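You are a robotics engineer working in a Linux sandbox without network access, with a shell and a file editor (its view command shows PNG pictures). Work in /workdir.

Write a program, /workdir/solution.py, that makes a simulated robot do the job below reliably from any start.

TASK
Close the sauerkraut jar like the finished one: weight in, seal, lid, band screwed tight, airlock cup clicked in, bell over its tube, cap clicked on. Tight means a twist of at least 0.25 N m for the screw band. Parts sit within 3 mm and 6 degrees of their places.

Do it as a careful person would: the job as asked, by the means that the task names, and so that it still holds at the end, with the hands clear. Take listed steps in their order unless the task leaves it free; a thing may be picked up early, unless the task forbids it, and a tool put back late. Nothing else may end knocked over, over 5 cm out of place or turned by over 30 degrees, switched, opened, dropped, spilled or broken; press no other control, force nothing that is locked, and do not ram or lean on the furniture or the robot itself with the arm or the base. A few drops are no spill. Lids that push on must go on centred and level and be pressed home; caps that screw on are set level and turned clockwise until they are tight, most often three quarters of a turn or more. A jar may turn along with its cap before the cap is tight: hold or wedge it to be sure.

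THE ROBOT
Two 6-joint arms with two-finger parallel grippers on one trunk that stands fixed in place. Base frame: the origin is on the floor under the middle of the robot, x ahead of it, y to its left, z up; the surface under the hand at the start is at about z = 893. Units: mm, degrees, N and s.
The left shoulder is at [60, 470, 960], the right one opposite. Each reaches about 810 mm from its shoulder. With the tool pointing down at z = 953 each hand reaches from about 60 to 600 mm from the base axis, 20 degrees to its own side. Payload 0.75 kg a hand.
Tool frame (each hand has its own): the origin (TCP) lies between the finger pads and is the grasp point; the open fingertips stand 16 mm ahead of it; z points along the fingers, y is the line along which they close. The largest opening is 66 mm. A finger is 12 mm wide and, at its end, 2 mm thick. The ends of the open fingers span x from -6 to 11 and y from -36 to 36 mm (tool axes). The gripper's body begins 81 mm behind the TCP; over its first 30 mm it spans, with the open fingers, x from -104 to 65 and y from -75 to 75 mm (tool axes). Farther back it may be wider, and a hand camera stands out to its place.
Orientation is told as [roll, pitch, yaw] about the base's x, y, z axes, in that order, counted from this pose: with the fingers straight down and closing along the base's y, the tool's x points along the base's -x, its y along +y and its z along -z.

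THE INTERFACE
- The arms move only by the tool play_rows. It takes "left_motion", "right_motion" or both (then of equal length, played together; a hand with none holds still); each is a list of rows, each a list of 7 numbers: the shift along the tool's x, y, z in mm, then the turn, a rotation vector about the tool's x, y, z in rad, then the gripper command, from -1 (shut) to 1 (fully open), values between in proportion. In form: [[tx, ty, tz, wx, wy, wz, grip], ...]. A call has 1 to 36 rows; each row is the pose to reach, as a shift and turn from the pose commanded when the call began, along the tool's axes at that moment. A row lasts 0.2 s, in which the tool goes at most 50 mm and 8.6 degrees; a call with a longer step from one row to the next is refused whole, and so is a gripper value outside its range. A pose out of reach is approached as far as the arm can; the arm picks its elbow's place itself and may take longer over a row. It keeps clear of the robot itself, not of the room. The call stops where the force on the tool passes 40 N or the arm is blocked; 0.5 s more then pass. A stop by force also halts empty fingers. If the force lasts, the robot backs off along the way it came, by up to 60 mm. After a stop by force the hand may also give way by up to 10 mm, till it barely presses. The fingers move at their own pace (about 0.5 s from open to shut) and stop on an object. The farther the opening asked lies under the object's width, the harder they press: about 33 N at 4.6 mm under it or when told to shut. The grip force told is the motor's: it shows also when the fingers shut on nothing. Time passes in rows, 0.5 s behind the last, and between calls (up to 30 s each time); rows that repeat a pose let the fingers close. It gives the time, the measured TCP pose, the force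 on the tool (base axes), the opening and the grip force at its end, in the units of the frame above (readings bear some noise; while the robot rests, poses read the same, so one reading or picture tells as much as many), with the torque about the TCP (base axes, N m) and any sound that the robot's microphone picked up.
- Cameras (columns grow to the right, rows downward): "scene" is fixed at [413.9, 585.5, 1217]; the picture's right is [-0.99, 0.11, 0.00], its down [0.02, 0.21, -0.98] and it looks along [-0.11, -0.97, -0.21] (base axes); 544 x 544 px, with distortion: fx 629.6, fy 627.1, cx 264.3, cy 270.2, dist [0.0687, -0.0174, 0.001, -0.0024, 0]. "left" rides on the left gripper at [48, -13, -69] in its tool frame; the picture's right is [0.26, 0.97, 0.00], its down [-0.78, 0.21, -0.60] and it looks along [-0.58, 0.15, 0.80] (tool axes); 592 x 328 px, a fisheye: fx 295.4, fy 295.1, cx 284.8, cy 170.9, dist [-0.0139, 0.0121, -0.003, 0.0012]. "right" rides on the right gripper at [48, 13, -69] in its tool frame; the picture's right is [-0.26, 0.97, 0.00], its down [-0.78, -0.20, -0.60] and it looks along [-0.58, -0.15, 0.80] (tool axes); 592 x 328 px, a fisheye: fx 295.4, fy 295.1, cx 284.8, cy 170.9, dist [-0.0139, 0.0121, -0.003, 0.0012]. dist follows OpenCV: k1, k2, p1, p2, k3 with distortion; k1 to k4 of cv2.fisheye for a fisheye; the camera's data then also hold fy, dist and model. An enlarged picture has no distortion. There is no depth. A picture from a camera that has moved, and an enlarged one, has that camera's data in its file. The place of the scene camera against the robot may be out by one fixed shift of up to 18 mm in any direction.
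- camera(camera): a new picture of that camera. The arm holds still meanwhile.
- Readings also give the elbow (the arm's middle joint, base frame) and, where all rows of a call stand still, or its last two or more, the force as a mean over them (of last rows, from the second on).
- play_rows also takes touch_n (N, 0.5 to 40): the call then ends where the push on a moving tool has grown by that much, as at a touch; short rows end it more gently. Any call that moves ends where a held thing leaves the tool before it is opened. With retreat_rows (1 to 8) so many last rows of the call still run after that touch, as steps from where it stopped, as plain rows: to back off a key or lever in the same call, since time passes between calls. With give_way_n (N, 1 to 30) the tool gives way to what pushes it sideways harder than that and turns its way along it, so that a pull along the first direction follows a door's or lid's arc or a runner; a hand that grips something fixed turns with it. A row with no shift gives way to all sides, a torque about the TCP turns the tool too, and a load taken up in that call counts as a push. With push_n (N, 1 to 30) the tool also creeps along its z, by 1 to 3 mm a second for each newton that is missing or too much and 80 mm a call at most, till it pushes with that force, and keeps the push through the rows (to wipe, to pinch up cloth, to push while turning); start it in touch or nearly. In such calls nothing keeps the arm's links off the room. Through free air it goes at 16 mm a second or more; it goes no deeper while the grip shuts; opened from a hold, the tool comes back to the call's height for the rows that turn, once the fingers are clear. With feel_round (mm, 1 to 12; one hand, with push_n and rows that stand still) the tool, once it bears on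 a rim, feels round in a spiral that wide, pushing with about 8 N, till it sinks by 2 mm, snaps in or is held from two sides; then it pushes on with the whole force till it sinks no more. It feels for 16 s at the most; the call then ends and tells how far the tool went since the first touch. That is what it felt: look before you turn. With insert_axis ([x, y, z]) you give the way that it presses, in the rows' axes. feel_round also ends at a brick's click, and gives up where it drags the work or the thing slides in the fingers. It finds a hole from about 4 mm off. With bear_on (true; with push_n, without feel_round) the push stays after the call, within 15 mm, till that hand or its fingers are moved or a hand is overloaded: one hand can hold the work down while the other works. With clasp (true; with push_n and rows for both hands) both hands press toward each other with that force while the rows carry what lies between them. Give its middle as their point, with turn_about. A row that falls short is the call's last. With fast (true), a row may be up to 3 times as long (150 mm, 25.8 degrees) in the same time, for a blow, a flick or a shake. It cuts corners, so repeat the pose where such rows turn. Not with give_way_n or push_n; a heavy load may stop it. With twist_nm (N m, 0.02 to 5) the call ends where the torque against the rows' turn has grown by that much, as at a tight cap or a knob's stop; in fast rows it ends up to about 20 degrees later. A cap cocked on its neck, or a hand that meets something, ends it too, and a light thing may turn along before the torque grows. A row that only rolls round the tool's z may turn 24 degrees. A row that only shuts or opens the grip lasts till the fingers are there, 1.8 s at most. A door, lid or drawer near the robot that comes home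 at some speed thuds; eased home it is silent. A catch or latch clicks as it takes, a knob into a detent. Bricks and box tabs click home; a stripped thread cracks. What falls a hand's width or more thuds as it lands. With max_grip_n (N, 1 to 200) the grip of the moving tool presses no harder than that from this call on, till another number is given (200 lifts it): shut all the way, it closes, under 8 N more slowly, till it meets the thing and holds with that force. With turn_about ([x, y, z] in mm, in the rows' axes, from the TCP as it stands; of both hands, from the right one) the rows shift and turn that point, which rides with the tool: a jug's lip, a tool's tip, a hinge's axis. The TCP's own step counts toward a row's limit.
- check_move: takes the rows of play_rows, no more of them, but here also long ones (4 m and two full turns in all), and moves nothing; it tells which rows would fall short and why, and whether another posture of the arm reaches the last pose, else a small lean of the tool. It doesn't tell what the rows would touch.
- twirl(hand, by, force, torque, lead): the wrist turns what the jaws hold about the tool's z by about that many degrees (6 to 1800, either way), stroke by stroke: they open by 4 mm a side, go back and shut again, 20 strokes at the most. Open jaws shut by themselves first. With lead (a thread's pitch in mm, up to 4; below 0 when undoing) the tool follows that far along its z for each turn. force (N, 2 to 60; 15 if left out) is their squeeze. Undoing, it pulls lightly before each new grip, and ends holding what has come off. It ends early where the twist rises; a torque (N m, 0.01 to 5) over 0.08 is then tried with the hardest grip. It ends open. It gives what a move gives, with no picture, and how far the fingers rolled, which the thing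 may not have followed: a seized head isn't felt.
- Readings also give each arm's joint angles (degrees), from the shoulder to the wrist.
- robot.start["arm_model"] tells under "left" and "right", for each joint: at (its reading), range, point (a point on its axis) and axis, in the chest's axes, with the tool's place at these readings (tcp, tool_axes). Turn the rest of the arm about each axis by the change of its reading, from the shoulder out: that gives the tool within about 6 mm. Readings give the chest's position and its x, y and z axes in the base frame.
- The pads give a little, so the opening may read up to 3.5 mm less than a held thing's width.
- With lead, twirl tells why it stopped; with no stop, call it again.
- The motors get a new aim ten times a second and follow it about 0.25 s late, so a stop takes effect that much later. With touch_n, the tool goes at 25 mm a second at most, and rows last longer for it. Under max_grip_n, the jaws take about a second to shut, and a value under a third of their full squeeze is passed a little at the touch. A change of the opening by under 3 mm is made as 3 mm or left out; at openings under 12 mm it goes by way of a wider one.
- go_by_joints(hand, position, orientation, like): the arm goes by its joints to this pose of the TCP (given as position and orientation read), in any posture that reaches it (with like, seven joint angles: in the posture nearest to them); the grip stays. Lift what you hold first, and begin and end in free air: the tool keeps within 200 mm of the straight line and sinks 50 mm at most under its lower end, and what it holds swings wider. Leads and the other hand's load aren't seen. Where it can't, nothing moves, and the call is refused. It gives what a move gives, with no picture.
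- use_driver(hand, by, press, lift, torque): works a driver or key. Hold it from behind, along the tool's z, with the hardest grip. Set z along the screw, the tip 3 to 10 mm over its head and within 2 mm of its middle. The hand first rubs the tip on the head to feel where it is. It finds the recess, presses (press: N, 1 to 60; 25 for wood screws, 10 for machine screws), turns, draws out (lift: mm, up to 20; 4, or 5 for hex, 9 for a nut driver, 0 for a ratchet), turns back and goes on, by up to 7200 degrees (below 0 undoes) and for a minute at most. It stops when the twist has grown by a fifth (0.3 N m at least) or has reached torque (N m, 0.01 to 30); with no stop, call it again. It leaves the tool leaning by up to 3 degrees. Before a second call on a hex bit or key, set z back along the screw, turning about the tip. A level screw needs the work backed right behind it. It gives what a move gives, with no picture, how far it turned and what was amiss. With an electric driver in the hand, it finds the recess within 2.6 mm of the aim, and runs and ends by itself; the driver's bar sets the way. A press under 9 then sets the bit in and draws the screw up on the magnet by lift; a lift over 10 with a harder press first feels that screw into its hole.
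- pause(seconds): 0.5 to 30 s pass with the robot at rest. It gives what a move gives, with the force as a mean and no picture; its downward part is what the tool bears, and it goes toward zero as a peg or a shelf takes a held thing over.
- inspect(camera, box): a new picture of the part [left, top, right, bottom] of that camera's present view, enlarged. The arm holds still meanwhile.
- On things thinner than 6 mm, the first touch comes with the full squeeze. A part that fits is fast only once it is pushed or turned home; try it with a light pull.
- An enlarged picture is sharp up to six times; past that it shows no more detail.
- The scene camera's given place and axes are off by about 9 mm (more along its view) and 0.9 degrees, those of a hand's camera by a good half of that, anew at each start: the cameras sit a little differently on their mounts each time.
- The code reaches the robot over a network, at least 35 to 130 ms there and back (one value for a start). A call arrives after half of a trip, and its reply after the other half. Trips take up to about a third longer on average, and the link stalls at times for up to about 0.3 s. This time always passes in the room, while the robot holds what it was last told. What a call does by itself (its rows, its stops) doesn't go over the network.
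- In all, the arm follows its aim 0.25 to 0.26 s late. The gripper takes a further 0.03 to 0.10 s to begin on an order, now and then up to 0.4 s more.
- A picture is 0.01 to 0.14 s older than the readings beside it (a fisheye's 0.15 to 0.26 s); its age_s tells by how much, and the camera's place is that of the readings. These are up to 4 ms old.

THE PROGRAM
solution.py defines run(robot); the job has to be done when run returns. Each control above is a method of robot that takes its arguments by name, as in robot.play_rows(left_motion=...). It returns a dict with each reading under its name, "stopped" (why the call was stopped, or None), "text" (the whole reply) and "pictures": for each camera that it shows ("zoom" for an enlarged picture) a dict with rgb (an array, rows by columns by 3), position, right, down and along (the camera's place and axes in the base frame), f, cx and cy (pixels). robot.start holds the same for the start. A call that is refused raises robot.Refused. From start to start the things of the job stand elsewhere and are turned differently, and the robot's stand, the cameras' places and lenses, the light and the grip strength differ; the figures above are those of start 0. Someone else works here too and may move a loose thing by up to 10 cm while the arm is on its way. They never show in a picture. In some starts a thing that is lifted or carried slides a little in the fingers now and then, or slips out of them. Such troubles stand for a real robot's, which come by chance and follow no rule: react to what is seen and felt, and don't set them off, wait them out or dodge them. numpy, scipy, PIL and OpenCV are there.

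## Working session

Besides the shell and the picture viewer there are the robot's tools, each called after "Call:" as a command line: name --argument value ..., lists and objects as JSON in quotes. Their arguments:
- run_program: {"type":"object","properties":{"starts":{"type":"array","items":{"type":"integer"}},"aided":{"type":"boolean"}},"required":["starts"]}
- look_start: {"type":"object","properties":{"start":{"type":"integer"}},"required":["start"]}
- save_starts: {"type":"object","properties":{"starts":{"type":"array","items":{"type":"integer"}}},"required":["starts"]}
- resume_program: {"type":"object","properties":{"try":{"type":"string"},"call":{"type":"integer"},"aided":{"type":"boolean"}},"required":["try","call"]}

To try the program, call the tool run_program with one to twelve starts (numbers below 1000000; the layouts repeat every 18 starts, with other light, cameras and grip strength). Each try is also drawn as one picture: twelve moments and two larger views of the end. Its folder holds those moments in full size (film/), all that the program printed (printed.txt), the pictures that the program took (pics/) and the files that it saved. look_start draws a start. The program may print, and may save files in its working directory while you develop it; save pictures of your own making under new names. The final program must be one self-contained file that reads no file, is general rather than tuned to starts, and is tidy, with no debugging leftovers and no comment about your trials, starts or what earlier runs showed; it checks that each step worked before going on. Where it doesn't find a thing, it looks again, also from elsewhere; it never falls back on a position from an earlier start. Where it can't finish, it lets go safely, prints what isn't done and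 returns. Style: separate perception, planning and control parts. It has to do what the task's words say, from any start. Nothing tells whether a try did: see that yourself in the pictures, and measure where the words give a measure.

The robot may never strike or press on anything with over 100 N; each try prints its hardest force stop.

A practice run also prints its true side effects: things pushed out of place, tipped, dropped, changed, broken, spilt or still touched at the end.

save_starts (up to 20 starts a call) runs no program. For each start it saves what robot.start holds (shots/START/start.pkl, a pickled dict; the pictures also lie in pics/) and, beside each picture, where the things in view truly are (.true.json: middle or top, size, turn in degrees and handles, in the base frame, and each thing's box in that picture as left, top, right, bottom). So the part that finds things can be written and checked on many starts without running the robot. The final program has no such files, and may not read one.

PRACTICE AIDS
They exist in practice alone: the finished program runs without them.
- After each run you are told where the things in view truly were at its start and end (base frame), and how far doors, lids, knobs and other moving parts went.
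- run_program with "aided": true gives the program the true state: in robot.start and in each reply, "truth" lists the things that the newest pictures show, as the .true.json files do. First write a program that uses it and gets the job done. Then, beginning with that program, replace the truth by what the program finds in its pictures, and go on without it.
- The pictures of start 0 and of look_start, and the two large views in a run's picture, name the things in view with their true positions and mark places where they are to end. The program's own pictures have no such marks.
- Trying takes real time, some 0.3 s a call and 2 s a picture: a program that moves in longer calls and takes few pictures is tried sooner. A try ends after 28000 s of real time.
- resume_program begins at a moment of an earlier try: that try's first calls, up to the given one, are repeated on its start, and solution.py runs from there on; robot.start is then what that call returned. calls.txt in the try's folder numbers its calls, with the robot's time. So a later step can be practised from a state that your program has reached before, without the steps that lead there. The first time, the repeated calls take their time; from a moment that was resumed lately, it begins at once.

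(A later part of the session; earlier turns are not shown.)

```bash
cd /workdir; cat src/c_perception.py
```

```text
# ================================================================ perception

class View:
    """An enlarged (pinhole) picture, with the pose of its camera."""

    def __init__(self, picture, pose, white=1.0):
        self.rgb = np.asarray(picture["rgb"], np.uint8)
        self.f, self.centre = picture["f"], np.array([picture["cx"], picture["cy"]])
        self.pose, self.white = pose, white
        self.size = np.array(self.rgb.shape[1::-1])
        self.smooth = cv2.GaussianBlur(self.rgb.astype(np.float32), (0, 0), 0.9)
        self.maps = {}

    def project(self, points):
        q = self.pose.local(points)
        return self.centre + self.f * q[..., :2] / np.maximum(q[..., 2:], 1e-3)

    def rays(self, pixels):
        q = (np.asarray(pixels, float) - self.centre) / self.f
        return unit(np.concatenate([q, np.ones(q.shape[:-1] + (1,))], -1)) @ self.pose.R.T

    def inside(self, pixels, margin=0):
        return np.all((pixels >= margin) & (pixels <= self.size - 1 - margin), axis=-1)

    def sample(self, image, pixels):
        pixels = np.asarray(pixels, np.float32)
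        return cv2.remap(image, pixels[..., 0], pixels[..., 1], cv2.INTER_LINEAR, borderMode=cv2.BORDER_REPLICATE)

    def cast(self):
        """The picture's colour cast, from its bright, nearly grey pixels; None if it has too few."""
        pixels = self.smooth[::4, ::4].reshape(-1, 3)
        top = pixels.max(1)
        grey = pixels[(top > 110) & (top < 248) & (pixels.min(1) > 0.75 * top)]
        return np.median(grey / grey.mean(1, keepdims=True), axis=0) if len(grey) > 1500 else None

    def likeness(self, colour):
        """Per pixel, from 0 to 1, how well it fits a part's colour."""
        if "hsv" not in self.maps:
            self.maps["hsv"] = cv2.cvtColor((self.smooth / (255 * self.white)).astype(np.float32), cv2.COLOR_RGB2HSV)
        if colour not in self.maps:
            hue, saturation, value = COLOURS[colour]
            h, s, v = cv2.split(self.maps["hsv"])
            fit = within(s, *saturation, 0.35 * saturation[0] or 0.08) * within(np.minimum(v, 1), *value, 0.08)
            if hue:
                fit *= within((h - np.mean(hue) + 180) % 360 - 180, -np.ptp(hue) / 2, np.ptp(hue) / 2, 6)
            self.maps[colour] = fit.astype(np.float32)
        return self.maps[colour]


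def within(x, low, high, soft):
    return np.clip(np.minimum(x - low, high - x) / soft + 1, 0, 1)


class Fingers:
    """The two fingers as convex blocks that hide things."""

    def __init__(self, pose, opening):
        self.planes = [ConvexHull(pose.apply(corners)).equations - (0, 0, 0, 0.7)
                       for corners in both_fingers(FINGER_BLOCK, opening)]

    def depth(self, origins, directions):
        depth = np.full(len(directions), np.inf)
        for planes in self.planes:
            slope = directions @ planes[:, :3].T
            t = -(origins @ planes[:, :3].T + planes[:, 3]) / np.where(np.abs(slope) < 1e-9, 1e-9, slope)
            enter, leave = np.where(slope < 0, t, 0).max(1), np.where(slope >= 0, t, np.inf).min(1)
            depth = np.where(enter < leave, np.minimum(depth, enter), depth)
        return depth


def nearest(things, eye, directions):
    """How far rays go before one of these things stops them."""
    return np.min([np.full(len(directions), np.inf)] + [thing.depth(eye[None], directions) for thing in things], axis=0)


class Outline:
    """The edge points of a body that a view should show."""

    def __init__(self, view, body, others, spacing=7):
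        frame, eye = body.frame(), view.pose.p
        step = max(0.7, spacing * np.linalg.norm(body.point(body.height) - eye) / view.f)
        rows = []
        for k, shape in enumerate(body.shapes):
            points, tangents, outward, faces, contour, ids = shape.edges(frame.local(eye), step)
            rows.append((frame.apply(points), tangents @ frame.R.T, outward @ frame.R.T,
                         np.array(shape.colours, "U8")[faces], contour, ids + np.sign(ids + .5) * 100 * k))
        points, tangents, outward, colours, contour, ids = (np.concatenate(part) for part in zip(*rows))
        pixels = view.project(points)
        along = unit(view.project(points + 0.01 * tangents) - pixels)
        normals = np.c_[-along[:, 1], along[:, 0]]
        normals *= np.where(np.sum(normals * (view.project(points + 0.01 * outward) - pixels), 1) < 0, -1, 1)[:, None]
        lifted = points + 0.25 * outward - eye
        keep = view.inside(pixels, 4) & (view.pose.local(points)[:, 2] > 10)
        keep &= nearest([body, *others], eye, unit(lifted)) > np.linalg.norm(lifted, axis=1) - 0.3
        border = contour & np.isinf(body.depth(eye[None], view.rays(pixels + 3 * normals)))
        self.points, self.pixels, self.normals, self.colours, self.border, self.ids = (
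            part[keep] for part in (points, pixels, normals, colours, border, ids))


def edge_peaks(view, pixels, normals, reach):
    """Edges that cross the lines through these pixels: offsets (px), trust from 0 to 1, and the lines' pixels."""
    steps = np.arange(-reach - 2, reach + 3)
    lines = pixels[:, None] + steps[None, :, None] * normals[:, None]
    along = np.c_[-normals[:, 1], normals[:, 0]][:, None]
    strips = [np.log(view.sample(view.smooth, lines + k * along) + 20) for k in (-3, -1.5, 0, 1.5, 3)]
    mean = np.mean(strips, axis=0)
    contrast = np.linalg.norm(mean[:, 2:] - mean[:, :-2], axis=2)
    sideways = np.linalg.norm(strips[4] - strips[0], axis=2)[:, 1:-1] / 3
    strength = np.maximum(contrast - sideways, 0) * view.inside(lines[:, 1:-1], 1)
    before, here, after = strength[:, :-2], strength[:, 1:-1], strength[:, 2:]
    offsets = steps[2:-2] + np.clip(0.5 * (before - after) / np.minimum(before - 2 * here + after, -1e-6), -1, 1)
    return offsets, ((here >= before) & (here > after)) * here ** 2 / (here ** 2 + 0.035 ** 2), lines[:, 2:-2]


def likeliest(offsets, trust):
    """Of the edges on each line, the best one near the line's middle."""
    reach = offsets.shape[1] // 2
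    best = np.argmax(trust * np.exp(-0.5 * (np.arange(-reach, reach + 1) / (0.6 * reach)) ** 2), axis=1)
    rows = np.arange(len(best))
    return offsets[rows, best], trust[rows, best]


def find_edges(view, outline, reach):
    """For each outline point, the offset to the likeliest edge of the right colour, and the trust in it."""
    offsets, trust, lines = edge_peaks(view, outline.pixels, outline.normals, reach)
    for colour in set(outline.colours) - {"glass"}:
        rows = outline.colours == colour
        inner, outer = (view.sample(view.likeness(colour), lines[rows] + k * outline.normals[rows][:, None])
                        for k in (-3, 3))
        trust[rows] *= np.where(outline.border[rows][:, None], (0.1 + 0.9 * inner) * (1 - 0.6 * outer),
                                0.6 * (0.1 + 0.9 * np.maximum(inner, outer)))
    return likeliest(offsets, trust)


def offset_rates(view, points, normals):
    """How fast each point's picture moves along its normal (px) as the point moves (mm)."""
    q = view.pose.local(points)
    rates = np.c_[normals, -np.sum(normals * q[:, :2], 1) / q[:, 2]] * view.f / q[:, 2:]
    return rates @ view.pose.R.T


def robust_step(rates, offsets, trust, reach, prior, back):
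    """The change of parameters that best explains edge offsets, and its covariance."""
    change, noise = np.zeros(rates.shape[1]), 0.7 + 0.6 * reach
    for scale in (reach, 0.6 * reach, 0.4 * reach, 0.3 * reach):
        weight = trust / (1 + ((offsets - rates @ change) / scale) ** 2) ** 2 / noise ** 2
        matrix = rates.T @ (rates * weight[:, None]) + np.diag(prior ** -2.0)
        change = np.linalg.solve(matrix, rates.T @ (weight * offsets) + back / prior ** 2)
    return change, np.linalg.inv(matrix)


class Fit(Body):
    """A body as found in a view, with the share of its outline that the picture bears out."""
    support, score, seen, cov = 0.0, 0.0, 0, 1e4 * np.eye(5)

    def pivot(self):
        return self.point(0.75 * self.height)


def refine(view, guess, others=(), start=None, shift_sd=10.0, tilt_sd=5.0, reaches=(16, 12, 8, 6, 4, 3, 3)):
    """Fit a body's pose to the edges in a view. The guess serves as a prior."""
    fit = Fit(guess.shapes, (start or guess).base, (start or guess).axis)
    height = 0.75 * guess.height
    prior = np.r_[np.broadcast_to(shift_sd, 3), np.radians([tilt_sd, tilt_sd])]
    for reach in reaches:
        outline = Outline(view, fit, others)
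        if len(outline.points) < 12:
            return Fit(fit.shapes, fit.base, fit.axis)
        offsets, trust = find_edges(view, outline, reach)
        pivot, sideways = fit.pivot(), np.array(across(fit.axis)).T
        rates = offset_rates(view, outline.points, outline.normals)
        rates = np.c_[rates, np.cross(outline.points - pivot, rates) @ sideways]
        back = np.r_[guess.point(height) - pivot, np.cross(fit.axis, guess.axis) @ sideways]
        change, cov = robust_step(rates, offsets, trust, reach, prior, back)
        axis = turn(sideways @ change[3:]) @ fit.axis
        fit = Fit(fit.shapes, pivot + change[:3] - height * axis, axis)
        good = np.minimum(trust / 0.35, 1) * (np.abs(offsets - rates @ change) < 1.5)
        fit.seen, fit.score, fit.cov = int(outline.border.sum()), float(good.mean()), cov
        fit.support = float(good[outline.border].sum() / max(fit.seen, 1))
    return fit


def acquire(view, guess, others=(), within_mm=25.0, scales=(0.88, 0.94, 1, 1.06, 1.13)):
    """Slide the body's silhouette over the picture to where its colours are."""
    cell, eye = 6, view.pose.p
    count = view.size[0] // cell
    distance = np.linalg.norm(guess.middle() - eye)
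    reach = int(np.ceil(within_mm * view.f / distance / cell))
    pad = min(reach, count // 3)

    def grid(margin):
        return view.rays((np.mgrid[-margin:count + margin, -margin:count + margin].T.reshape(-1, 2) + 0.5) * cell - 0.5)

    shown, rays = (nearest(others, eye, grid(0)) > distance).reshape(count, count), grid(pad)
    shifts = np.mgrid[-reach:reach + 1, -reach:reach + 1].T
    best = (-np.inf, guess)
    for scale in scales:
        body = Body(guess.shapes, guess.base + (scale - 1) * (guess.middle() - eye), guess.axis)
        frame, shape, score = body.frame(), body.shapes[0], 0
        depth, face = shape.hits(frame.local(eye)[None], rays @ frame.R)
        for colour in set(shape.colours) - {"white"}:
            mask = np.isfinite(depth) & (np.array(shape.colours)[face] == colour)
            mask = mask.reshape(count + 2 * pad, -1).astype(np.float32)
            rim = cv2.dilate(mask, np.ones((7, 7))) - mask
            fit = cv2.resize(view.likeness(colour)[:count * cell, :count * cell], (count, count),
                             interpolation=cv2.INTER_AREA)
            for evidence, template in ((2 * fit - 1, mask), (-fit, rim)):
                padded = np.pad(evidence * shown, reach + pad).astype(np.float32)
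                score = score + cv2.matchTemplate(padded, template, cv2.TM_CCORR)
        score = score - 0.05 * np.abs(score).max() * (np.sum(shifts ** 2, -1) / reach ** 2 + ((scale - 1) / 0.15) ** 2)
        at = np.unravel_index(np.argmax(score), score.shape)
        if score[at] > best[0]:
            moved = eye + view.rays(view.project(body.middle()) + cell * shifts[at]) * distance * scale
            best = (score[at], Body(guess.shapes, body.base + moved - body.middle(), guess.axis))
    return best[1]


def fit_mount(shots, mount):
    """Where a hand's camera sits, from (view, opening) pairs of its fingertips; also the share of edges found."""
    counts = (14, 1, 5, 14)
    runs = np.diff(FINGER_OUTLINE, axis=0)
    line = np.concatenate([corner + run * ((np.arange(n) + 0.5) / n)[:, None]
                           for corner, run, n in zip(FINGER_OUTLINE, runs, counts)])
    tangents = np.concatenate(both_fingers(np.repeat(runs, counts, axis=0), 0))
    sides = np.repeat([1, -1], len(line))[:, None]

    def outline(view, opening, pose):
        view.pose = pose
        points = np.concatenate(both_fingers(line, opening))
        pixels = view.project(points)
        along = unit(view.project(points + 0.01 * tangents) - pixels)
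        return points, pixels, np.c_[-along[:, 1], along[:, 0]] * sides

    def darker_inside(view, pixels, normals, distance):
        inner, outer = (np.log(view.sample(view.smooth, pixels + k * normals).max(-1) + 20) for k in (-distance, distance))
        return np.clip(outer - inner, -0.6, 0.6) * view.inside(pixels, distance)

    shifts = np.mgrid[-18:18.1:1.5, -18:18.1:1.5, -15:16:3].reshape(3, -1).T
    score = 0
    for view, opening in shots:
        points, _, normals = outline(view, opening, mount)
        score = score + darker_inside(view, view.project(points - shifts[:, None]), normals, 8).mean(1)
    pose, prior = mount.shifted(shifts[np.argmax(score)]), np.r_[6, 6, 6, np.radians([0.4, 0.4, 0.4])]
    for reach in (14, 10, 6, 4, 3, 3):
        rows = []
        for view, opening in shots:
            points, pixels, normals = outline(view, opening, pose)
            offsets, trust, lines = edge_peaks(view, pixels, normals, reach)
            offsets, trust = likeliest(offsets, trust * np.clip(darker_inside(view, lines, normals[:, None], 3) / 0.4, 0, 1))
            rates = offset_rates(view, points, normals)
            rows.append((-np.c_[rates, np.cross(points - pose.p, rates)], offsets, trust))
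        rates, offsets, trust = (np.concatenate(part) for part in zip(*rows))
        change, _ = robust_step(rates, offsets, trust, reach, prior, np.r_[mount.p - pose.p, turn_of(mount.R @ pose.R.T)])
        pose = Pose(pose.p + change[:3], turn(change[3:]) @ pose.R)
    return pose, float(np.mean((trust > 0.4) & (np.abs(offsets) < 1.5)))


class Camera:
    """A hand's camera: its lens, its place on the tool, and the errors of the arm that carries it."""

    def __init__(self, start, hand, kinematics):
        self.lens, self.kinematics = start["pictures"][hand], kinematics
        self.size = np.array(np.shape(self.lens["rgb"])[1::-1])
        self.nominal = read_pose(start, hand).inverse() @ camera_pose(self.lens)
        self.fitted = self.nominal
        self.errors = np.zeros(9)
        self.casts = []

    @property
    def offsets(self):
        """What each joint's reading lacks (degrees)."""
        return self.errors[:6]

    @property
    def mount(self):
        return self.fitted.turned(turn(np.radians(self.errors[6:])), FINGERTIPS)

    def white(self):
        return np.median(self.casts, axis=0) if self.casts else 1.0

    def pixels(self, tool, points):
        """Where points fall in the fisheye picture."""
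        q = (tool @ self.mount).local(points)
        off_axis = np.hypot(q[..., 0], q[..., 1]) + 1e-9
        angle = np.arctan2(off_axis, q[..., 2])
        bent = angle * (1 + sum(k * np.minimum(angle, 1.2) ** (2 * i + 2) for i, k in enumerate(self.lens["dist"])))
        return (self.lens["cx"], self.lens["cy"]) + q[..., :2] * (self.lens["f"] * bent / off_axis)[..., None]

    def box(self, tool, points):
        """A square of the picture, clear of its far sides, that holds as much of these points as it can."""
        pixels = self.pixels(tool, points)
        low = np.array([self.size[0] / 2 - 0.72 * self.size[1], 0])
        first, last = (np.clip(p, low, self.size - low) for p in (pixels.min(0) - 4, pixels.max(0) + 4))
        side = int(np.clip(np.max(last - first), 64, self.size[1]))
        corner = np.clip((first + last - side) / 2, low, self.size - low - side).astype(int)
        return [*corner.tolist(), *(corner + side).tolist()]

    def view(self, picture, opening):
        view = View(picture, None, self.white())
        view.angles = self.kinematics.solve(camera_pose(picture) @ self.nominal.inverse())[0]
        view.camera, view.opening = self, opening
        return self.locate(view)

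    def locate(self, view):
        """Give a view the pose that follows from the present calibration."""
        view.tool = self.kinematics.pose(view.angles + self.offsets)
        view.pose, view.fingers = view.tool @ self.mount, Fingers(view.tool, view.opening)
        return view


class Calibration:
    """Estimates the arms' errors, the table's height and the places of upright things from all sightings of them."""
    ERROR_SD = np.array([1.0, 0.8, 0.8, 2.0, 2.0, 2.0, 0.3, 0.3, 0.3])

    def __init__(self, cameras, table):
        self.cameras, self.first_table, self.table = cameras, table, table
        self.marks, self.heights, self.sightings = [], [], []

    def new_mark(self, point, height, height_sd):
        """A fixed point of a thing, at about this height over the table."""
        self.marks.append(np.array(point, float))
        self.heights.append((height, height_sd))
        return len(self.marks) - 1

    def add(self, mark, view, fit, upright=True):
        R, distance = view.pose.R, np.linalg.norm(fit.pivot() - view.pose.p)
        cov = R.T @ (2 * fit.cov[:3, :3]) @ R + (0.5 ** 2 + (0.003 * distance) ** 2) * np.eye(3)
        point = view.pose.local(fit.pivot())
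        cov += 0.008 ** 2 * np.outer(point, point)
        tilt = 2 * np.trace(fit.cov[3:, 3:]) + np.radians(0.4) ** 2 if upright else 1e6
        self.sightings.append((view.camera, view.angles, mark, point, R.T @ fit.axis, cov, tilt))

    def solve(self, rounds=1):
        first = 9 * len(self.cameras) + 1
        for _ in range(rounds):
            size = first + 3 * len(self.marks)
            prior = np.r_[np.tile(self.ERROR_SD, len(self.cameras)), 4.0, np.full(size - first, 100.0)] ** -2.0
            matrix, pull = np.diag(prior), np.zeros(size)
            pull[:first] = prior[:first] * np.r_[-np.ravel([c.errors for c in self.cameras]), self.first_table - self.table]
            for k, (mark, (height, sd)) in enumerate(zip(self.marks, self.heights)):
                at, rate = [first - 1, first + 3 * k + 2], np.array([-1.0, 1.0])
                matrix[np.ix_(at, at)] += np.outer(rate, rate) / sd ** 2
                pull[at] -= rate * (mark[2] - self.table - height) / sd ** 2
            for camera, angles, mark, point, axis, cov, tilt in self.sightings:
                points, axes, tool = camera.kinematics.chain(angles + camera.offsets)
                pose = tool @ camera.mount
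                point, axis = pose.apply(point), pose.R @ axis
                spins, pivots = np.radians(np.r_[axes, tool.R.T]), np.r_[points, [tool.apply(FINGERTIPS)] * 3]
                rates = np.c_[np.r_[np.cross(spins, point - pivots).T, np.cross(spins, axis).T[:2]], -np.eye(5, 3)]
                miss, weight = np.r_[point - self.marks[mark], axis[:2]], np.eye(5) / tilt
                weight[:3, :3] = np.linalg.inv(pose.R @ cov @ pose.R.T)
                weight /= 1 + miss @ weight @ miss / 12
                at = np.r_[9 * self.cameras.index(camera) + np.arange(9), first + 3 * mark + np.arange(3)]
                matrix[np.ix_(at, at)] += rates.T @ weight @ rates
                pull[at] -= rates.T @ weight @ miss
            change = np.linalg.solve(matrix, pull)
            for k, camera in enumerate(self.cameras):
                camera.errors += change[9 * k:9 * k + 9]
            self.table += change[first - 1]
            for mark, shift in zip(self.marks, change[first:].reshape(-1, 3)):
                mark += shift
```

```bash
cd /workdir; cat src/d_planning.py src/e_control.py
```

```text
# ================================================================ planning

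class Space:
    """What an arm must keep clear of: the table, known bodies, and a map of whatever else stands about."""
    CORNER, CELL, CELLS = np.array([150.0, -600.0]), 5.0, (150, 240, 60)

    def __init__(self, table):
        self.table, self.bodies, self.field = table, {}, None

    def set_heights(self, heights):
        """Take a map of heights over the table, one for each cell."""
        free = (np.arange(self.CELLS[2]) + 0.5) * self.CELL > heights[..., None]
        free[0, 0, 0] = False
        self.field = (self.CELL * (ndimage.distance_transform_edt(free) - 0.5)).astype(np.float32)

    def distance(self, points, skip=()):
        """How near these points come to anything but the table and the skipped bodies."""
        least = 60.0
        if self.field is not None:
            cells = (points - np.r_[self.CORNER, self.table]) / self.CELL - 0.5
            least = min(least, ndimage.map_coordinates(self.field, cells.T, order=1, mode="nearest").min())
        for name, body in self.bodies.items():
            if name not in skip:
                offset = points - body.middle()
                along = offset @ body.axis
                out = np.sqrt(np.maximum(np.sum(offset ** 2, 1) - along ** 2, 0)) - body.radius
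                along = np.abs(along) - body.height / 2
                least = min(least, (np.hypot(np.maximum(out, 0), np.maximum(along, 0))
                                    + np.minimum(np.maximum(out, along), 0)).min())
        return float(least)

    def clearance(self, kinematics, angles, opening, target=(), load=None):
        """Room (mm) round an arm and its load. The fingers may touch the target bodies."""
        joints, _, tool = kinematics.chain(angles)
        hand = tool.apply(HAND_POINTS)
        forearm = joints[2] + np.linspace(0, 1, 10)[:, None] * (joints[4] - joints[2])
        front = np.concatenate(both_fingers(FINGER_POINTS, opening) + ([load.hull()] if load else []))
        front = tool.apply(front)
        room = min(self.distance(hand), self.distance(front, target), self.distance(forearm) - 32,
                   hand[:, 2].min() - self.table + 3)
        return room if target else min(room, front[:, 2].min() - self.table)


def raised(kinematics, angles, height):
    """Joint angles with the tool higher up, and drawn in as far as that takes."""
    pose = kinematics.pose(angles).shifted(height * UP)
    wrist = pose.apply(kinematics.wrist) - kinematics.shoulder
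    reach, limit = np.hypot(*wrist[:2]), np.sqrt(max((kinematics.span - 12) ** 2 - wrist[2] ** 2, 150 ** 2))
    if reach > limit:
        pose = pose.shifted((limit / reach - 1) * wrist * (1, 1, 0))
    low, high = kinematics.range.T
    return np.clip(kinematics.solve(pose)[0], np.maximum(low + 4, (-180, -180, -180, -180, 14, -180)), high - 4)


def joint_line(kinematics, start, goal, shift=30.0):
    """Evenly spaced joint angles from start to goal, the first left out."""
    coarse = [kinematics.pose(start + share * (goal - start)) for share in np.linspace(0, 1, 5)]
    gaps = np.array([a.gap(b) for a, b in zip(coarse, coarse[1:])]).max(0) * 4
    count = int(max(1, np.ceil(gaps[0] / shift), np.ceil(gaps[1] / 7), np.ceil(np.abs(goal - start).max() / 9)))
    return [start + k / count * (goal - start) for k in range(1, count + 1)]


def plan_route(space, kinematics, start, goal, opening, load=None, margin=22.0):
    """Joint angles that lead from start to goal over the things in between; None if no way is found."""
    def room(angles):
        return space.clearance(kinematics, angles, opening, load=load)

    ends = [(kinematics.pose(angles), min(room(angles) - 2, margin)) for angles in (start, goal)]

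    def worst(corners):
        least = np.inf
        for a, b in zip(corners, corners[1:]):
            for angles in joint_line(kinematics, a, b, 14.0):
                pose = kinematics.pose(angles)
                wanted = min([margin] + [at_end + 0.12 * np.dot(end.gap(pose), (1, 2)) for end, at_end in ends])
                least = min(least, room(angles) - wanted)
                if least < -8:
                    return least
        return least

    lower = min(end.p[2] for end, _ in ends)
    best = (-8, None)
    for lift in (0, 40, 80, 120, 160, 200, 250):
        vias = [raised(kinematics, angles, max(lower + lift - end.p[2], min(lift, 30)))
                for angles, (end, _) in zip((start, goal), ends)]
        corners = [start, *(vias if lift else ()), goal]
        score = worst(corners)
        if score > best[0]:
            best = (score, corners)
        if score >= 0:
            break
    corners = best[1]
    return corners and [angles for a, b in zip(corners, corners[1:]) for angles in joint_line(kinematics, a, b)]


class Hold:
    """How a part is taken: its width there, the height of the fingertips over its foot, the squeeze, the most lean."""

    def __init__(self, width, tips, squeeze, lean):
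        self.width, self.tips, self.squeeze, self.lean = width, tips, squeeze, lean
        self.opening = min(FULL_OPENING, width + 16)


HOLDS = {
    "weight": Hold(14.5, 14.0, 25, 36),
    "seal": Hold(54.0, 3.0, 6, 45),
    "lid": Hold(21.8, 11.0, 20, 50),
    "band": Hold(62.2, 5.0, 25, 50),
    "bell": Hold(20.9, 21.0, 10, 45),
    "cap": Hold(39.8, 3.0, 14, 45),
}
PAD = np.array([3.0, 0.0, 12.0])
STAND_OFF = np.array([8.0, 0.0, -46.0])


def upright_grasp(body, hold, axes):
    """The tool's pose for taking a standing part with these axes."""
    pose = Pose(body.base - axes @ PAD, axes)
    lowest = pose.apply([(8.2, 0, 16), (-1.8, 0, 16)])[:, 2].min()
    return pose.shifted((body.base[2] + hold.tips - lowest) * UP)


def stand_off(pose, share=1.0):
    """The pose from which the tool comes to a grasp, with the part in view."""
    return pose @ Pose(share * STAND_OFF)


def posture_cost(space, kinematics, poses, opening, target, load=None):
    """Low where the poses are well within reach and have room; infinite where they don't."""
    ease = min(kinematics.ease(pose) for pose in poses)
    if ease < 0:
        return np.inf
    room = min(space.clearance(kinematics, kinematics.solve(pose)[0], opening, target, load) for pose in poses)
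    if room < 4:
        return np.inf
    return 0.4 * max(25 - ease, 0) + 0.12 * max(20 - room, 0) ** 2


def setting_poses(space, kinematics, load, axes, seat, opening, stack):
    """(cost, pose) for each heading in which a load, held with these tool axes, can be set upright on a seat."""
    axes = shortest_turn(axes @ load.axis, UP) @ axes
    outward = heading_of(seat - kinematics.shoulder) - heading_of(axes[:, 2] - 0.01 * axes[:, 0])
    found = []
    for swing in range(-75, 76, 15):
        R = spin(UP, outward + swing) @ axes
        pose = Pose(seat - R @ load.base, R)
        cost = posture_cost(space, kinematics, [pose, pose.shifted(32 * UP)], opening, stack, load)
        found.append((cost + 0.05 * abs(swing), pose))
    return sorted(found, key=lambda entry: entry[0])


def plan_upright_grasps(space, arms, name, seat, stack):
    """(cost, arm, pose) for the ways to take a standing part that also let it be set on its seat, best first."""
    body, hold, found = space.bodies[name], HOLDS[name], []
    for arm in arms:
        kinematics = arm.kinematics
        outward = heading_of(body.base - kinematics.shoulder)
        for lean in range(hold.lean, -1, -6):
            for roll in (0, 180):
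                pose = upright_grasp(body, hold, tool_axes(outward, lean, roll))
                setting = setting_poses(space, kinematics, body.carried(pose.inverse()), pose.R, seat, hold.opening,
                                        stack + (name,))[0][0]
                for swing in range(-90, 91, 15) if np.isfinite(setting) else ():
                    pose = upright_grasp(body, hold, tool_axes(outward + swing, lean, roll))
                    cost = posture_cost(space, kinematics, [pose, stand_off(pose), pose.shifted(20 * UP)],
                                        hold.opening, (name,))
                    if np.isfinite(cost):
                        found.append((cost + setting + 0.25 * lean + 0.04 * abs(swing) + roll / 18, arm, pose))
    return sorted(found, key=lambda entry: entry[0])


# ================================================================ control

class Slack:
    """How far each joint stays behind its command: a sag, plus friction against its last motion."""
    FRICTION = np.array([0.2, 0.65, 0.5, 0.25, 0.33, 0.25])

    def __init__(self):
        self.state = np.c_[np.zeros(6), self.FRICTION]
        self.cov = np.array([np.diag([0.4, 0.3 * f]) ** 2 for f in self.FRICTION])

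    def doubt(self, degrees):
        self.cov[:, 0, 0] += degrees ** 2

    def learn(self, lag, ways, moved):
        """Take in the lag after a move; only joints that slid tell anything."""
        for i in np.flatnonzero(ways * moved > 0.12):
            rate = np.array([1.0, ways[i]])
            gain = self.cov[i] @ rate / (rate @ self.cov[i] @ rate + 0.11 ** 2)
            self.state[i] += gain * (lag[i] - rate @ self.state[i])
            self.cov[i] -= np.outer(gain, rate @ self.cov[i])
        self.state[:, 1] = np.clip(self.state[:, 1], 0.3 * self.FRICTION, 2 * self.FRICTION)

    def lead(self, ways):
        return self.state[:, 0] + ways * self.state[:, 1]


class Arm:
    """Moves one arm in true (calibrated) coordinates."""
    ROWS = 36

    def __init__(self, robot, hand):
        self.robot, self.hand, self.reply = robot, hand, robot.start
        self.kinematics = Kinematics(robot.start, hand)
        self.camera = Camera(robot.start, hand, self.kinematics)
        self.command, self.slack = read_pose(robot.start, hand), Slack()
        self.opening = FULL_OPENING
        self.load = None
        self.side = 1 if hand == "left" else -1

    def reading(self, name):
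        return self.reply[f"{self.hand}_{name}"]

    @property
    def angles(self):
        return self.kinematics.solve(read_pose(self.reply, self.hand))[0] + self.camera.offsets

    @property
    def pose(self):
        return self.kinematics.pose(self.angles)

    @property
    def width(self):
        return self.reading("grip_width")

    def send(self, poses, **options):
        """Play poses of the robot's own reckoning as rows. Returns why it stopped, or None."""
        grip = float(np.clip(2 * self.opening / FULL_OPENING - 1, -1, 1))
        for first in range(0, len(poses), self.ROWS):
            part, back = poses[first:first + self.ROWS], self.command.inverse()
            rows = [[*step.p.tolist(), *turn_of(step.R).tolist(), grip] for step in (back @ pose for pose in part)]
            self.reply = self.robot.play_rows(**{self.hand + "_motion": rows}, **options)
            self.command = part[-1]
            if self.reply["stopped"]:
                self.resume()
                return self.reply["stopped"]
        return None

    def resume(self):
        """After a stop the robot's aim is near the place it has got to."""
        self.command = read_pose(self.reply, self.hand)
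        self.slack.doubt(0.4)

    def follow(self, path, rest=True, **options):
        """Go through a list of joint angles, leading each joint by its slack. Returns why it stopped, or None."""
        start = last = self.angles
        ways, turned_at, aims = np.zeros(6), start.copy(), []
        for angles in path:
            new = np.where(np.abs(angles - last) > 0.03, np.sign(angles - last), ways)
            turned_at = np.where(new != ways, last, turned_at)
            last = np.where(np.abs(angles - last) > 0.03, angles, last)
            ways = new
            aims.append(angles - self.camera.offsets + self.slack.lead(ways))
        lead = self.slack.lead(ways)
        if rest:
            aims += [aims[-1], aims[-1], path[-1] - self.camera.offsets + self.slack.lead(0.3 * ways)]
        poses = [self.command]
        for aim in aims:
            poses += steps(poses[-1], self.kinematics.pose(aim), 45, 8)
        stopped = self.send(poses[1:], **options)
        self.slack.doubt(min(0.3, 0.02 + 0.01 * np.abs(self.angles - start).max()))
        if not stopped:
            self.slack.learn(path[-1] + lead - self.angles, ways, self.angles - turned_at)
        return stopped

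    def slide(self, *goals, speed=20, **options):
        """Go straight to each of these poses, by at most speed mm a row."""
        poses = [self.pose]
        for goal in goals:
            poses += steps(poses[-1], goal, speed, min(6, 0.6 * speed))
        return self.follow([self.kinematics.solve(pose)[0] for pose in poses[1:]], **options)

    def settle(self, goal, point=FINGERTIPS, tolerance=0.7, tries=5):
        """Nudge the joints till a point of the tool is where the goal has it. Returns the miss (mm)."""
        for attempt in range(tries + 1):
            pose = self.pose
            miss = np.r_[goal.apply(point) - pose.apply(point), np.degrees(turn_of(goal.R @ pose.R.T))]
            if attempt == tries or np.linalg.norm(miss[:3]) < tolerance and np.linalg.norm(miss[3:]) < 1.5:
                return float(np.linalg.norm(miss[:3]))
            rates = self.kinematics.rates(self.angles)
            rates[:3] += np.radians(np.cross(rates[3:].T, pose.R @ point)).T
            change = joint_nudge(rates, miss)
            before = self.angles
            self.follow([before + change])
            stuck = (change != 0) & ((self.angles - before) * np.sign(change) < 0.06)
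            self.slack.state[stuck, 0] += 0.1 * np.sign(change[stuck])

    def grip(self, opening, **options):
        self.opening = opening
        self.send([self.command] * 2, **options)

    def look(self, points):
        """An enlarged picture of the space round these points."""
        picture = self.robot.inspect(camera=self.hand, box=self.camera.box(self.pose, points))["pictures"]["zoom"]
        return self.camera.view(picture, self.width)


def steps(start, goal, shift, angle):
    """Evenly spaced poses from one pose to another, the first left out."""
    distance, turned = start.gap(goal)
    count = int(max(1, np.ceil(distance / shift), np.ceil(turned / angle)))
    return [start.toward(goal, k / count) for k in range(1, count + 1)]


def joint_nudge(rates, miss):
    """Small joint changes that take out a miss, by as few joints as will do: each one that moves adds its own error."""
    weights = np.array([1, 1, 1, 0.5, 0.5, 0.5])
    rates, miss = rates * weights[:, None], miss * weights
    best = (miss @ miss, np.zeros(6))
    for code in range(1, 64):
        used = [i for i in range(6) if code >> i & 1]
        change = np.zeros(6)
        change[used] = np.linalg.solve(rates[:, used].T @ rates[:, used] + 0.05 * np.eye(len(used)), rates[:, used].T @ miss)
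        cost = np.sum((rates @ change - miss) ** 2) + 0.08 ** 2 * np.sum(rates[:, used] ** 2)
        if cost < best[0]:
            best = (cost, change)
    return best[1]
```

```bash
cd /workdir; cat src/f_task.py lib/exp.py lib/rec.py lib/truth.py solution.py
```

```text
# ================================================================ the job

class Trouble(Exception):
    """A step did not go as planned."""


def trace(*words):
    pass


def show(view, fit, others, label):
    pass


class Scene:
    """Where the things are, kept up to date from the hands' pictures."""

    def __init__(self, cameras, table):
        self.calibration, self.space = Calibration(cameras, table), Space(table)
        self.bodies, self.marks = self.space.bodies, {}

    @property
    def table(self):
        return self.calibration.table

    def forget(self, name):
        self.bodies.pop(name, None)
        self.marks.pop(name, None)

    def hiders(self, view, name, near, load=None):
        """What may hide a thing at a place from a view."""
        eye, things = view.pose.p, [view.fingers] + ([load.carried(view.tool)] if load else [])
        for other, body in self.bodies.items():
            apart = np.linalg.norm(np.cross(body.middle() - eye, unit(near.middle() - eye)))
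            if other != name and apart < body.radius + near.radius + (body.height + near.height) / 2 + 10:
                things.append(body)
        return things

    def measure(self, arm, name, guess, spread=3.0, view=None):
        """Look at a thing that is within spread (mm) of a guess; returns the view and the fit."""
        if view is None:
            view = arm.look(guess.middle() + (guess.hull() - guess.middle()) * (1.1 + spread / guess.radius))
        others = self.hiders(view, name, guess, arm.load)
        start = acquire(view, guess, others, spread) if spread > 3 else guess
        fit = refine(view, guess, others, start, shift_sd=max(spread, 3), tilt_sd=4)
        show(view, fit, others, name)
        return view, fit

    def record(self, name, view, fit, rounds=1):
        """Take in a sighting of a thing on the table or on the jar."""
        upright = fit.axis[2] > 0.7
        if name not in self.marks:
            on_table = fit.middle()[2] - self.table < 80
            height = (0.75 * fit.height if upright else fit.radius) if on_table else fit.pivot()[2] - self.table
            self.marks[name] = self.calibration.new_mark(fit.pivot(), height, 0.3 if on_table and upright else 3.0)
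        self.calibration.add(self.marks[name], view, fit, upright)
        self.bodies[name] = Body(fit.shapes, fit.base, UP if upright else fit.axis)
        self.calibration.solve(rounds)
        self.space.table = self.table
        for other, mark in self.marks.items():
            body = self.bodies[other]
            body.base = self.calibration.marks[mark] - 0.75 * body.height * body.axis

    def local(self, name, view, fit):
        """The thing as it lies for the arm in the posture of this view, which counts most nearby."""
        body, before = self.bodies[name], view.pose
        pivot = (view.camera.locate(view).pose @ before.inverse()).apply(fit.pivot())
        gain = np.linalg.inv(np.eye(3) + 2 * fit.cov[:3, :3] + 0.05 * np.eye(3))
        return Body(body.shapes, body.base + gain @ (pivot - body.point(0.75 * body.height)), body.axis)


class Job:
    """The steps of closing the jar."""

    def __init__(self, robot):
        self.robot = robot
        self.arms = [Arm(robot, hand) for hand in ("left", "right")]
        self.scene = Scene([arm.camera for arm in self.arms], 893.0)
        self.space, self.bodies = self.scene.space, self.scene.bodies
        self.stack = ("jar",)

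    # ------------------------------------------------------------ getting about

    def travel(self, arm, goal):
        route = plan_route(self.space, arm.kinematics, arm.angles, arm.kinematics.solve(goal)[0], arm.width, arm.load)
        if route is None:
            raise Trouble("no free way for the %s arm" % arm.hand)
        stopped = arm.follow(route)
        if stopped:
            raise Trouble("the %s arm was stopped: %s" % (arm.hand, stopped))

    def park(self, arm):
        home = Pose(arm.kinematics.shoulder + (170, -70 * arm.side, 190), tool_axes(-20 * arm.side, 0))
        if arm.pose.gap(home)[0] > 30:
            self.travel(arm, home)

    def take_over(self, arm):
        """Clear the other arm out of this one's way."""
        for other in self.arms:
            if other is not arm:
                self.park(other)

    def calibrate_mount(self, arm):
        shots = []
        for opening in (18.0, 42.0, FULL_OPENING):
            arm.grip(opening)
            tips = np.concatenate(both_fingers(box_points((-16, 16), (0, 14), (8, 16)), opening))
            shots.append((arm.look(arm.pose.apply(tips)), arm.width))
        mount, share = fit_mount(shots, arm.camera.nominal)
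        trace("mount", arm.hand, mount.p - arm.camera.nominal.p, share)
        if share > 0.5:
            arm.camera.fitted = mount
        return share > 0.5

    def aim(self, arm, name, spread=3.0):
        """Where a thing lies as this arm sees it now."""
        view, fit = self.scene.measure(arm, name, self.bodies[name], spread)
        trace("aim", name, fit.pivot() - self.bodies[name].point(0.75 * fit.height), "tilt", angle_between(fit.axis, self.bodies[name].axis),
              "sup", fit.support, fit.score, fit.seen, np.sqrt(np.diag(fit.cov)[:3]))
        if fit.support < 0.45 or fit.seen < 20:
            return self.bodies[name]
        self.scene.record(name, view, fit)
        return self.scene.local(name, view, fit)

    def check_load(self, arm, name):
        """Measure how the part sits in the fingers."""
        guess = arm.load.carried(arm.pose)
        view = arm.look(guess.middle() + (guess.hull() - guess.middle()) * 1.25)
        guess = arm.load.carried(view.tool)
        fit = refine(view, guess, [view.fingers], shift_sd=3, tilt_sd=5, reaches=(24, 20, 16, 12, 8, 6, 4, 3, 3))
        show(view, fit, [view.fingers], "held " + name)
        trace("load", name, view.tool.R.T @ (fit.middle() - guess.middle()), "turned", angle_between(fit.axis, guess.axis),
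              "sup", fit.support, fit.score, fit.seen, np.sqrt(np.diag(fit.cov)[:3]), np.degrees(np.sqrt(np.diag(fit.cov)[3:])), "w", arm.width)
        if fit.support > 0.45:
            arm.load = fit.carried(view.tool.inverse())

    def pick(self, arm, name, pose):
        hold = HOLDS[name]
        self.take_over(arm)
        arm.grip(hold.opening, max_grip_n=200)
        self.travel(arm, stand_off(pose))
        pose = upright_grasp(self.aim(arm, name, 8), hold, pose.R)
        arm.slide(stand_off(pose, 0.35), speed=12)
        pose = upright_grasp(self.aim(arm, name), hold, pose.R)
        arm.settle(stand_off(pose, 0.35), tolerance=1.0)
        arm.slide(pose, speed=5)
        trace("settled", arm.settle(pose))
        arm.grip(0, max_grip_n=hold.squeeze)
        trace("grip", arm.width, arm.reading("finger_force"))
        arm.load = self.bodies[name].carried(arm.pose.inverse())
        self.scene.forget(name)
        arm.slide(arm.pose.shifted(20 * UP), speed=8)
        self.check_load(arm, name)

    def load_pose(self, arm, axes, seat):
        """The tool's pose, near these axes, that has the load upright with its foot on a seat."""
        R = shortest_turn(axes @ arm.load.axis, UP) @ axes
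        return Pose(seat - R @ arm.load.base, R)
import prog
from truth import *
from rec import Rec
import os
def hook(R):
    prog.trace=R.p; os.makedirs('ov',exist_ok=True)
    def show(view,b,others,label):
        im=view.rgb[...,::-1].copy(); o=Outline(view,b,others)
        if len(o.points):
            off,tr=find_edges(view,o,3)
            for p,bd,f,t in zip(o.pixels,o.border,off,tr):
                c=((0,255,0) if bd else (255,255,0)) if abs(f)<1.5 and t>0.2 else (255,0,255)
                cv2.circle(im,(int(p[0]*16),int(p[1]*16)),26,c,-1,cv2.LINE_AA,4)
        t='%d %s %.2f'%(len(R.log)-1+R.base,label,b.support)
        cv2.putText(im,t,(4,30),0,1,(0,0,0),5);cv2.putText(im,t,(4,30),0,1,(255,255,255),2)
        cv2.imwrite('ov/%03d_%s.jpg'%(len(R.log)-1+R.base,label.replace(' ','_')),im)
    prog.show=show
def checkpoint(J,tag,**extra):
    R=J.robot; J.robot=None
    for a in J.arms: a.robot=None
    pickle.dump((J,len(R.log)-1+R.base,R.truth,extra),open(f'ck_{tag}.pkl','wb')); J.robot=R
    for a in J.arms: a.robot=R
    R.p('CHECKPOINT',tag,len(R.log)-1+R.base)
def restore(robot,path):
    R=Rec(robot); J,R.base,R.truth,extra=pickle.load(open('/workdir/runs/'+path,'rb')); hook(R); J.robot=R
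    for a in J.arms: a.robot=R
    return R,J,extra
def stations(arm):
    s=arm.side; sh=arm.kinematics.shoulder
    for p,lean,roll in (((260,230,1150),0,0),((400,250,1160),22,150),((570,200,1160),42,160),((570,60,1160),52,160),((450,90,1160),35,150),((300,90,1150),15,0)):
        p=np.array(p)*(1,s,1); yield Pose(p,tool_axes(heading_of(p-sh),lean,roll*s))
def seeded(robot,s):
    R=Rec(robot); hook(R); J=Job(R); T=layout(s); J.space.set_heights(true_heights(T))
    seeds={NAMES[n]:true_body(t) for n,t in T.items() if n in NAMES}; J.bodies.update(seeds)
    for arm in J.arms:
        J.take_over(arm); done=False
        for k,P in enumerate(stations(arm)):
            J.travel(arm,P)
            w=arm.look(arm.pose.apply([(-400,0,400),(48,0,400)])); c=w.cast(); R.log[-1][2]['tag']='wide'
            if c is not None: arm.camera.casts.append(c)
            if not done and k>=3: done=J.calibrate_mount(arm)
            if not done: continue
            for n,b in seeds.items():
                if n in('cup','jar','stand'): continue
                px=arm.camera.pixels(arm.pose,b.middle()); ray=b.middle()-w.pose.p
                if not(100<px[0]<490 and 20<px[1]<300) or nearest(J.scene.hiders(w,n,b),w.pose.p,unit(ray)[None])[0]<np.linalg.norm(ray): continue
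                v,f=J.scene.measure(arm,n,J.bodies[n],35 if len(J.scene.calibration.sightings)<30 else 15)
                if f.support>.6 and f.seen>30: J.scene.record(n,v,f,3)
        R.p(arm.hand,'errors',arm.camera.errors,'table',J.scene.table)
    for n in seeds: R.p(n,J.bodies[n].base-true_body([t for m,t in T.items() if NAMES.get(m)==n][0]).base)
    return R,J
def tr(R,*names):
    inv={v:k for k,v in NAMES.items()}; j=R.truth['sauerkraut jar']
    for n in names:
        t=R.truth[inv[n]]; R.p('  TRUE',n,np.array(t['centre'][:2])-(j['centre'][:2] if n!='jar' else 0.),'z',np.array(t['foot_top_z'])-893,'tilt',t['tilt'],'yaw',t['yaw'])
import pickle,time,numpy as np
class Rec:
    """dev wrapper: logs calls"""
    def __init__(s,robot):
        s.r=robot; s.start=robot.start; s.Refused=robot.Refused; s.log=[('start',{},robot.start)]; s.truth={}; s.tag=''; s.base=0; s.f=open('out.txt','w'); s.note(robot.start)
    def note(s,r):
        for t in r.get('truth',[]) or []: s.truth[t['name']]=t
    def __getattr__(s,name):
        if name.startswith('__'): raise AttributeError(name)
        def f(**kw):
            t=time.time(); r=getattr(s.r,name)(**kw); r['wall']=(t,time.time()); s.note(r); r['tag']=s.tag; s.log.append((name,kw,r)); return r
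        return f
    def p(s,*a):
        print(f'[{len(s.log)-1+s.base}]',*[np.round(x,2) if isinstance(x,(np.ndarray,float,np.floating)) else x for x in a],file=s.f,flush=True)
    def save(s): pickle.dump(s.log,open('log.pkl','wb'))
np.set_printoptions(suppress=True,linewidth=170)
from prog import *
import json,glob,pickle
NAMES={"pickle weight":'weight',"jar seal":'seal',"airlock lid":'lid',"screw band":'band',"airlock cup":'cup',"airlock bell":'bell',"dust cap":'cap',"sauerkraut jar":'jar',"airlock stand":'stand'}
def true_body(t):
    n=NAMES[t['name']]; ax=UP
    if t['tilt']>45: ax=level(t['yaw']-90)
    return Body(SHAPES[n],np.array(t['centre'])-ax*t['size'][2]/2,ax)
def layout(s):
    T={}
    for f in glob.glob(f'/workdir/shots/{s%18}/pics/*.true.json'):
        for t in json.load(open(f))['things']: T[t['name']]=t
    st=T['airlock stand']; R=spin(UP,st['yaw']-180); c=np.array(st['centre'])*(1,1,0)
    def add(n,d,size,top): T[n]=dict(name=n,centre=list(c+R@np.array([*d,930.])),size=size,yaw=st['yaw'],foot_top_z=[893,893+top],tilt=0)
    add('waffle iron',(-62,-476),[216,189,1],108); add('handle',(-62,-358),[100,50,1],96)
    if 'batter jug' not in T: add('batter jug',(102,-269),[112,145,1],100)
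    return T
def true_heights(T):
    g=Space.CORNER+(np.mgrid[:Space.CELLS[0],:Space.CELLS[1]].transpose(1,2,0)+.5)*Space.CELL; H=np.zeros(g.shape[:2])
    for n,t in T.items():
        if n in NAMES or 'size' not in t or t['centre'][2]<893 or t['centre'][2]>1100: continue
        d=g-t['centre'][:2]; top=t['foot_top_z'][1]-893
        if n=='finished kraut jar':
            r=np.linalg.norm(d,axis=2); H=np.maximum(H,np.where(r<21,top,np.where(r<36,133,0)))
        else:
            u=level(t['yaw'])[:2]; m=(abs(d@u)<t['size'][0]/2+1)&(abs(d@[-u[1],u[0]])<t['size'][1]/2+1); H=np.maximum(H,m*top)
    return H
def true_space(T):
    sp=Space(893.); sp.set_heights(true_heights(T)); sp.bodies={NAMES[n]:true_body(t) for n,t in T.items() if n in NAMES}
    return sp
SEAT=dict(weight=91,seal=118,lid=122.5,band=116,cup=128,bell=165,cap=185)
TOP=dict(weight=125,seal=125,lid=128,band=145,cup=145,bell=193,cap=193)
import sys; sys.path.insert(0,'/workdir/lib')
from exp import *
def run(robot):
    R,J,x=restore(robot,'014_start3/ck_end.pkl'); arm,hd=J.arms; P=x['P']; b=x['b']
    try:
        def peek():
            arm.look(b.hull()); t=R.truth; R.p('   rel',(t['sauerkraut jar']['yaw']-t['screw band']['yaw'])%360,'jar',t['sauerkraut jar']['yaw'],t['sauerkraut jar']['centre'],t['sauerkraut jar']['tilt'],'band',t['screw band']['foot_top_z'],'lid',t['airlock lid']['foot_top_z'],t['jar seal']['foot_top_z'])
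        for k,(by,tq) in enumerate(((120,.05),(120,.05),(200,.3),(200,.3),(60,.5),(60,.8),(60,1.2))):
            r=R.twirl(hand='left',by=by,force=20,torque=tq,lead=3); arm.reply=r; R.p(tq,[l for l in r['text'].split('\n') if not l.startswith(('right','chest','left_e','left_c','left_f'))]); peek()
    finally: R.save()
```

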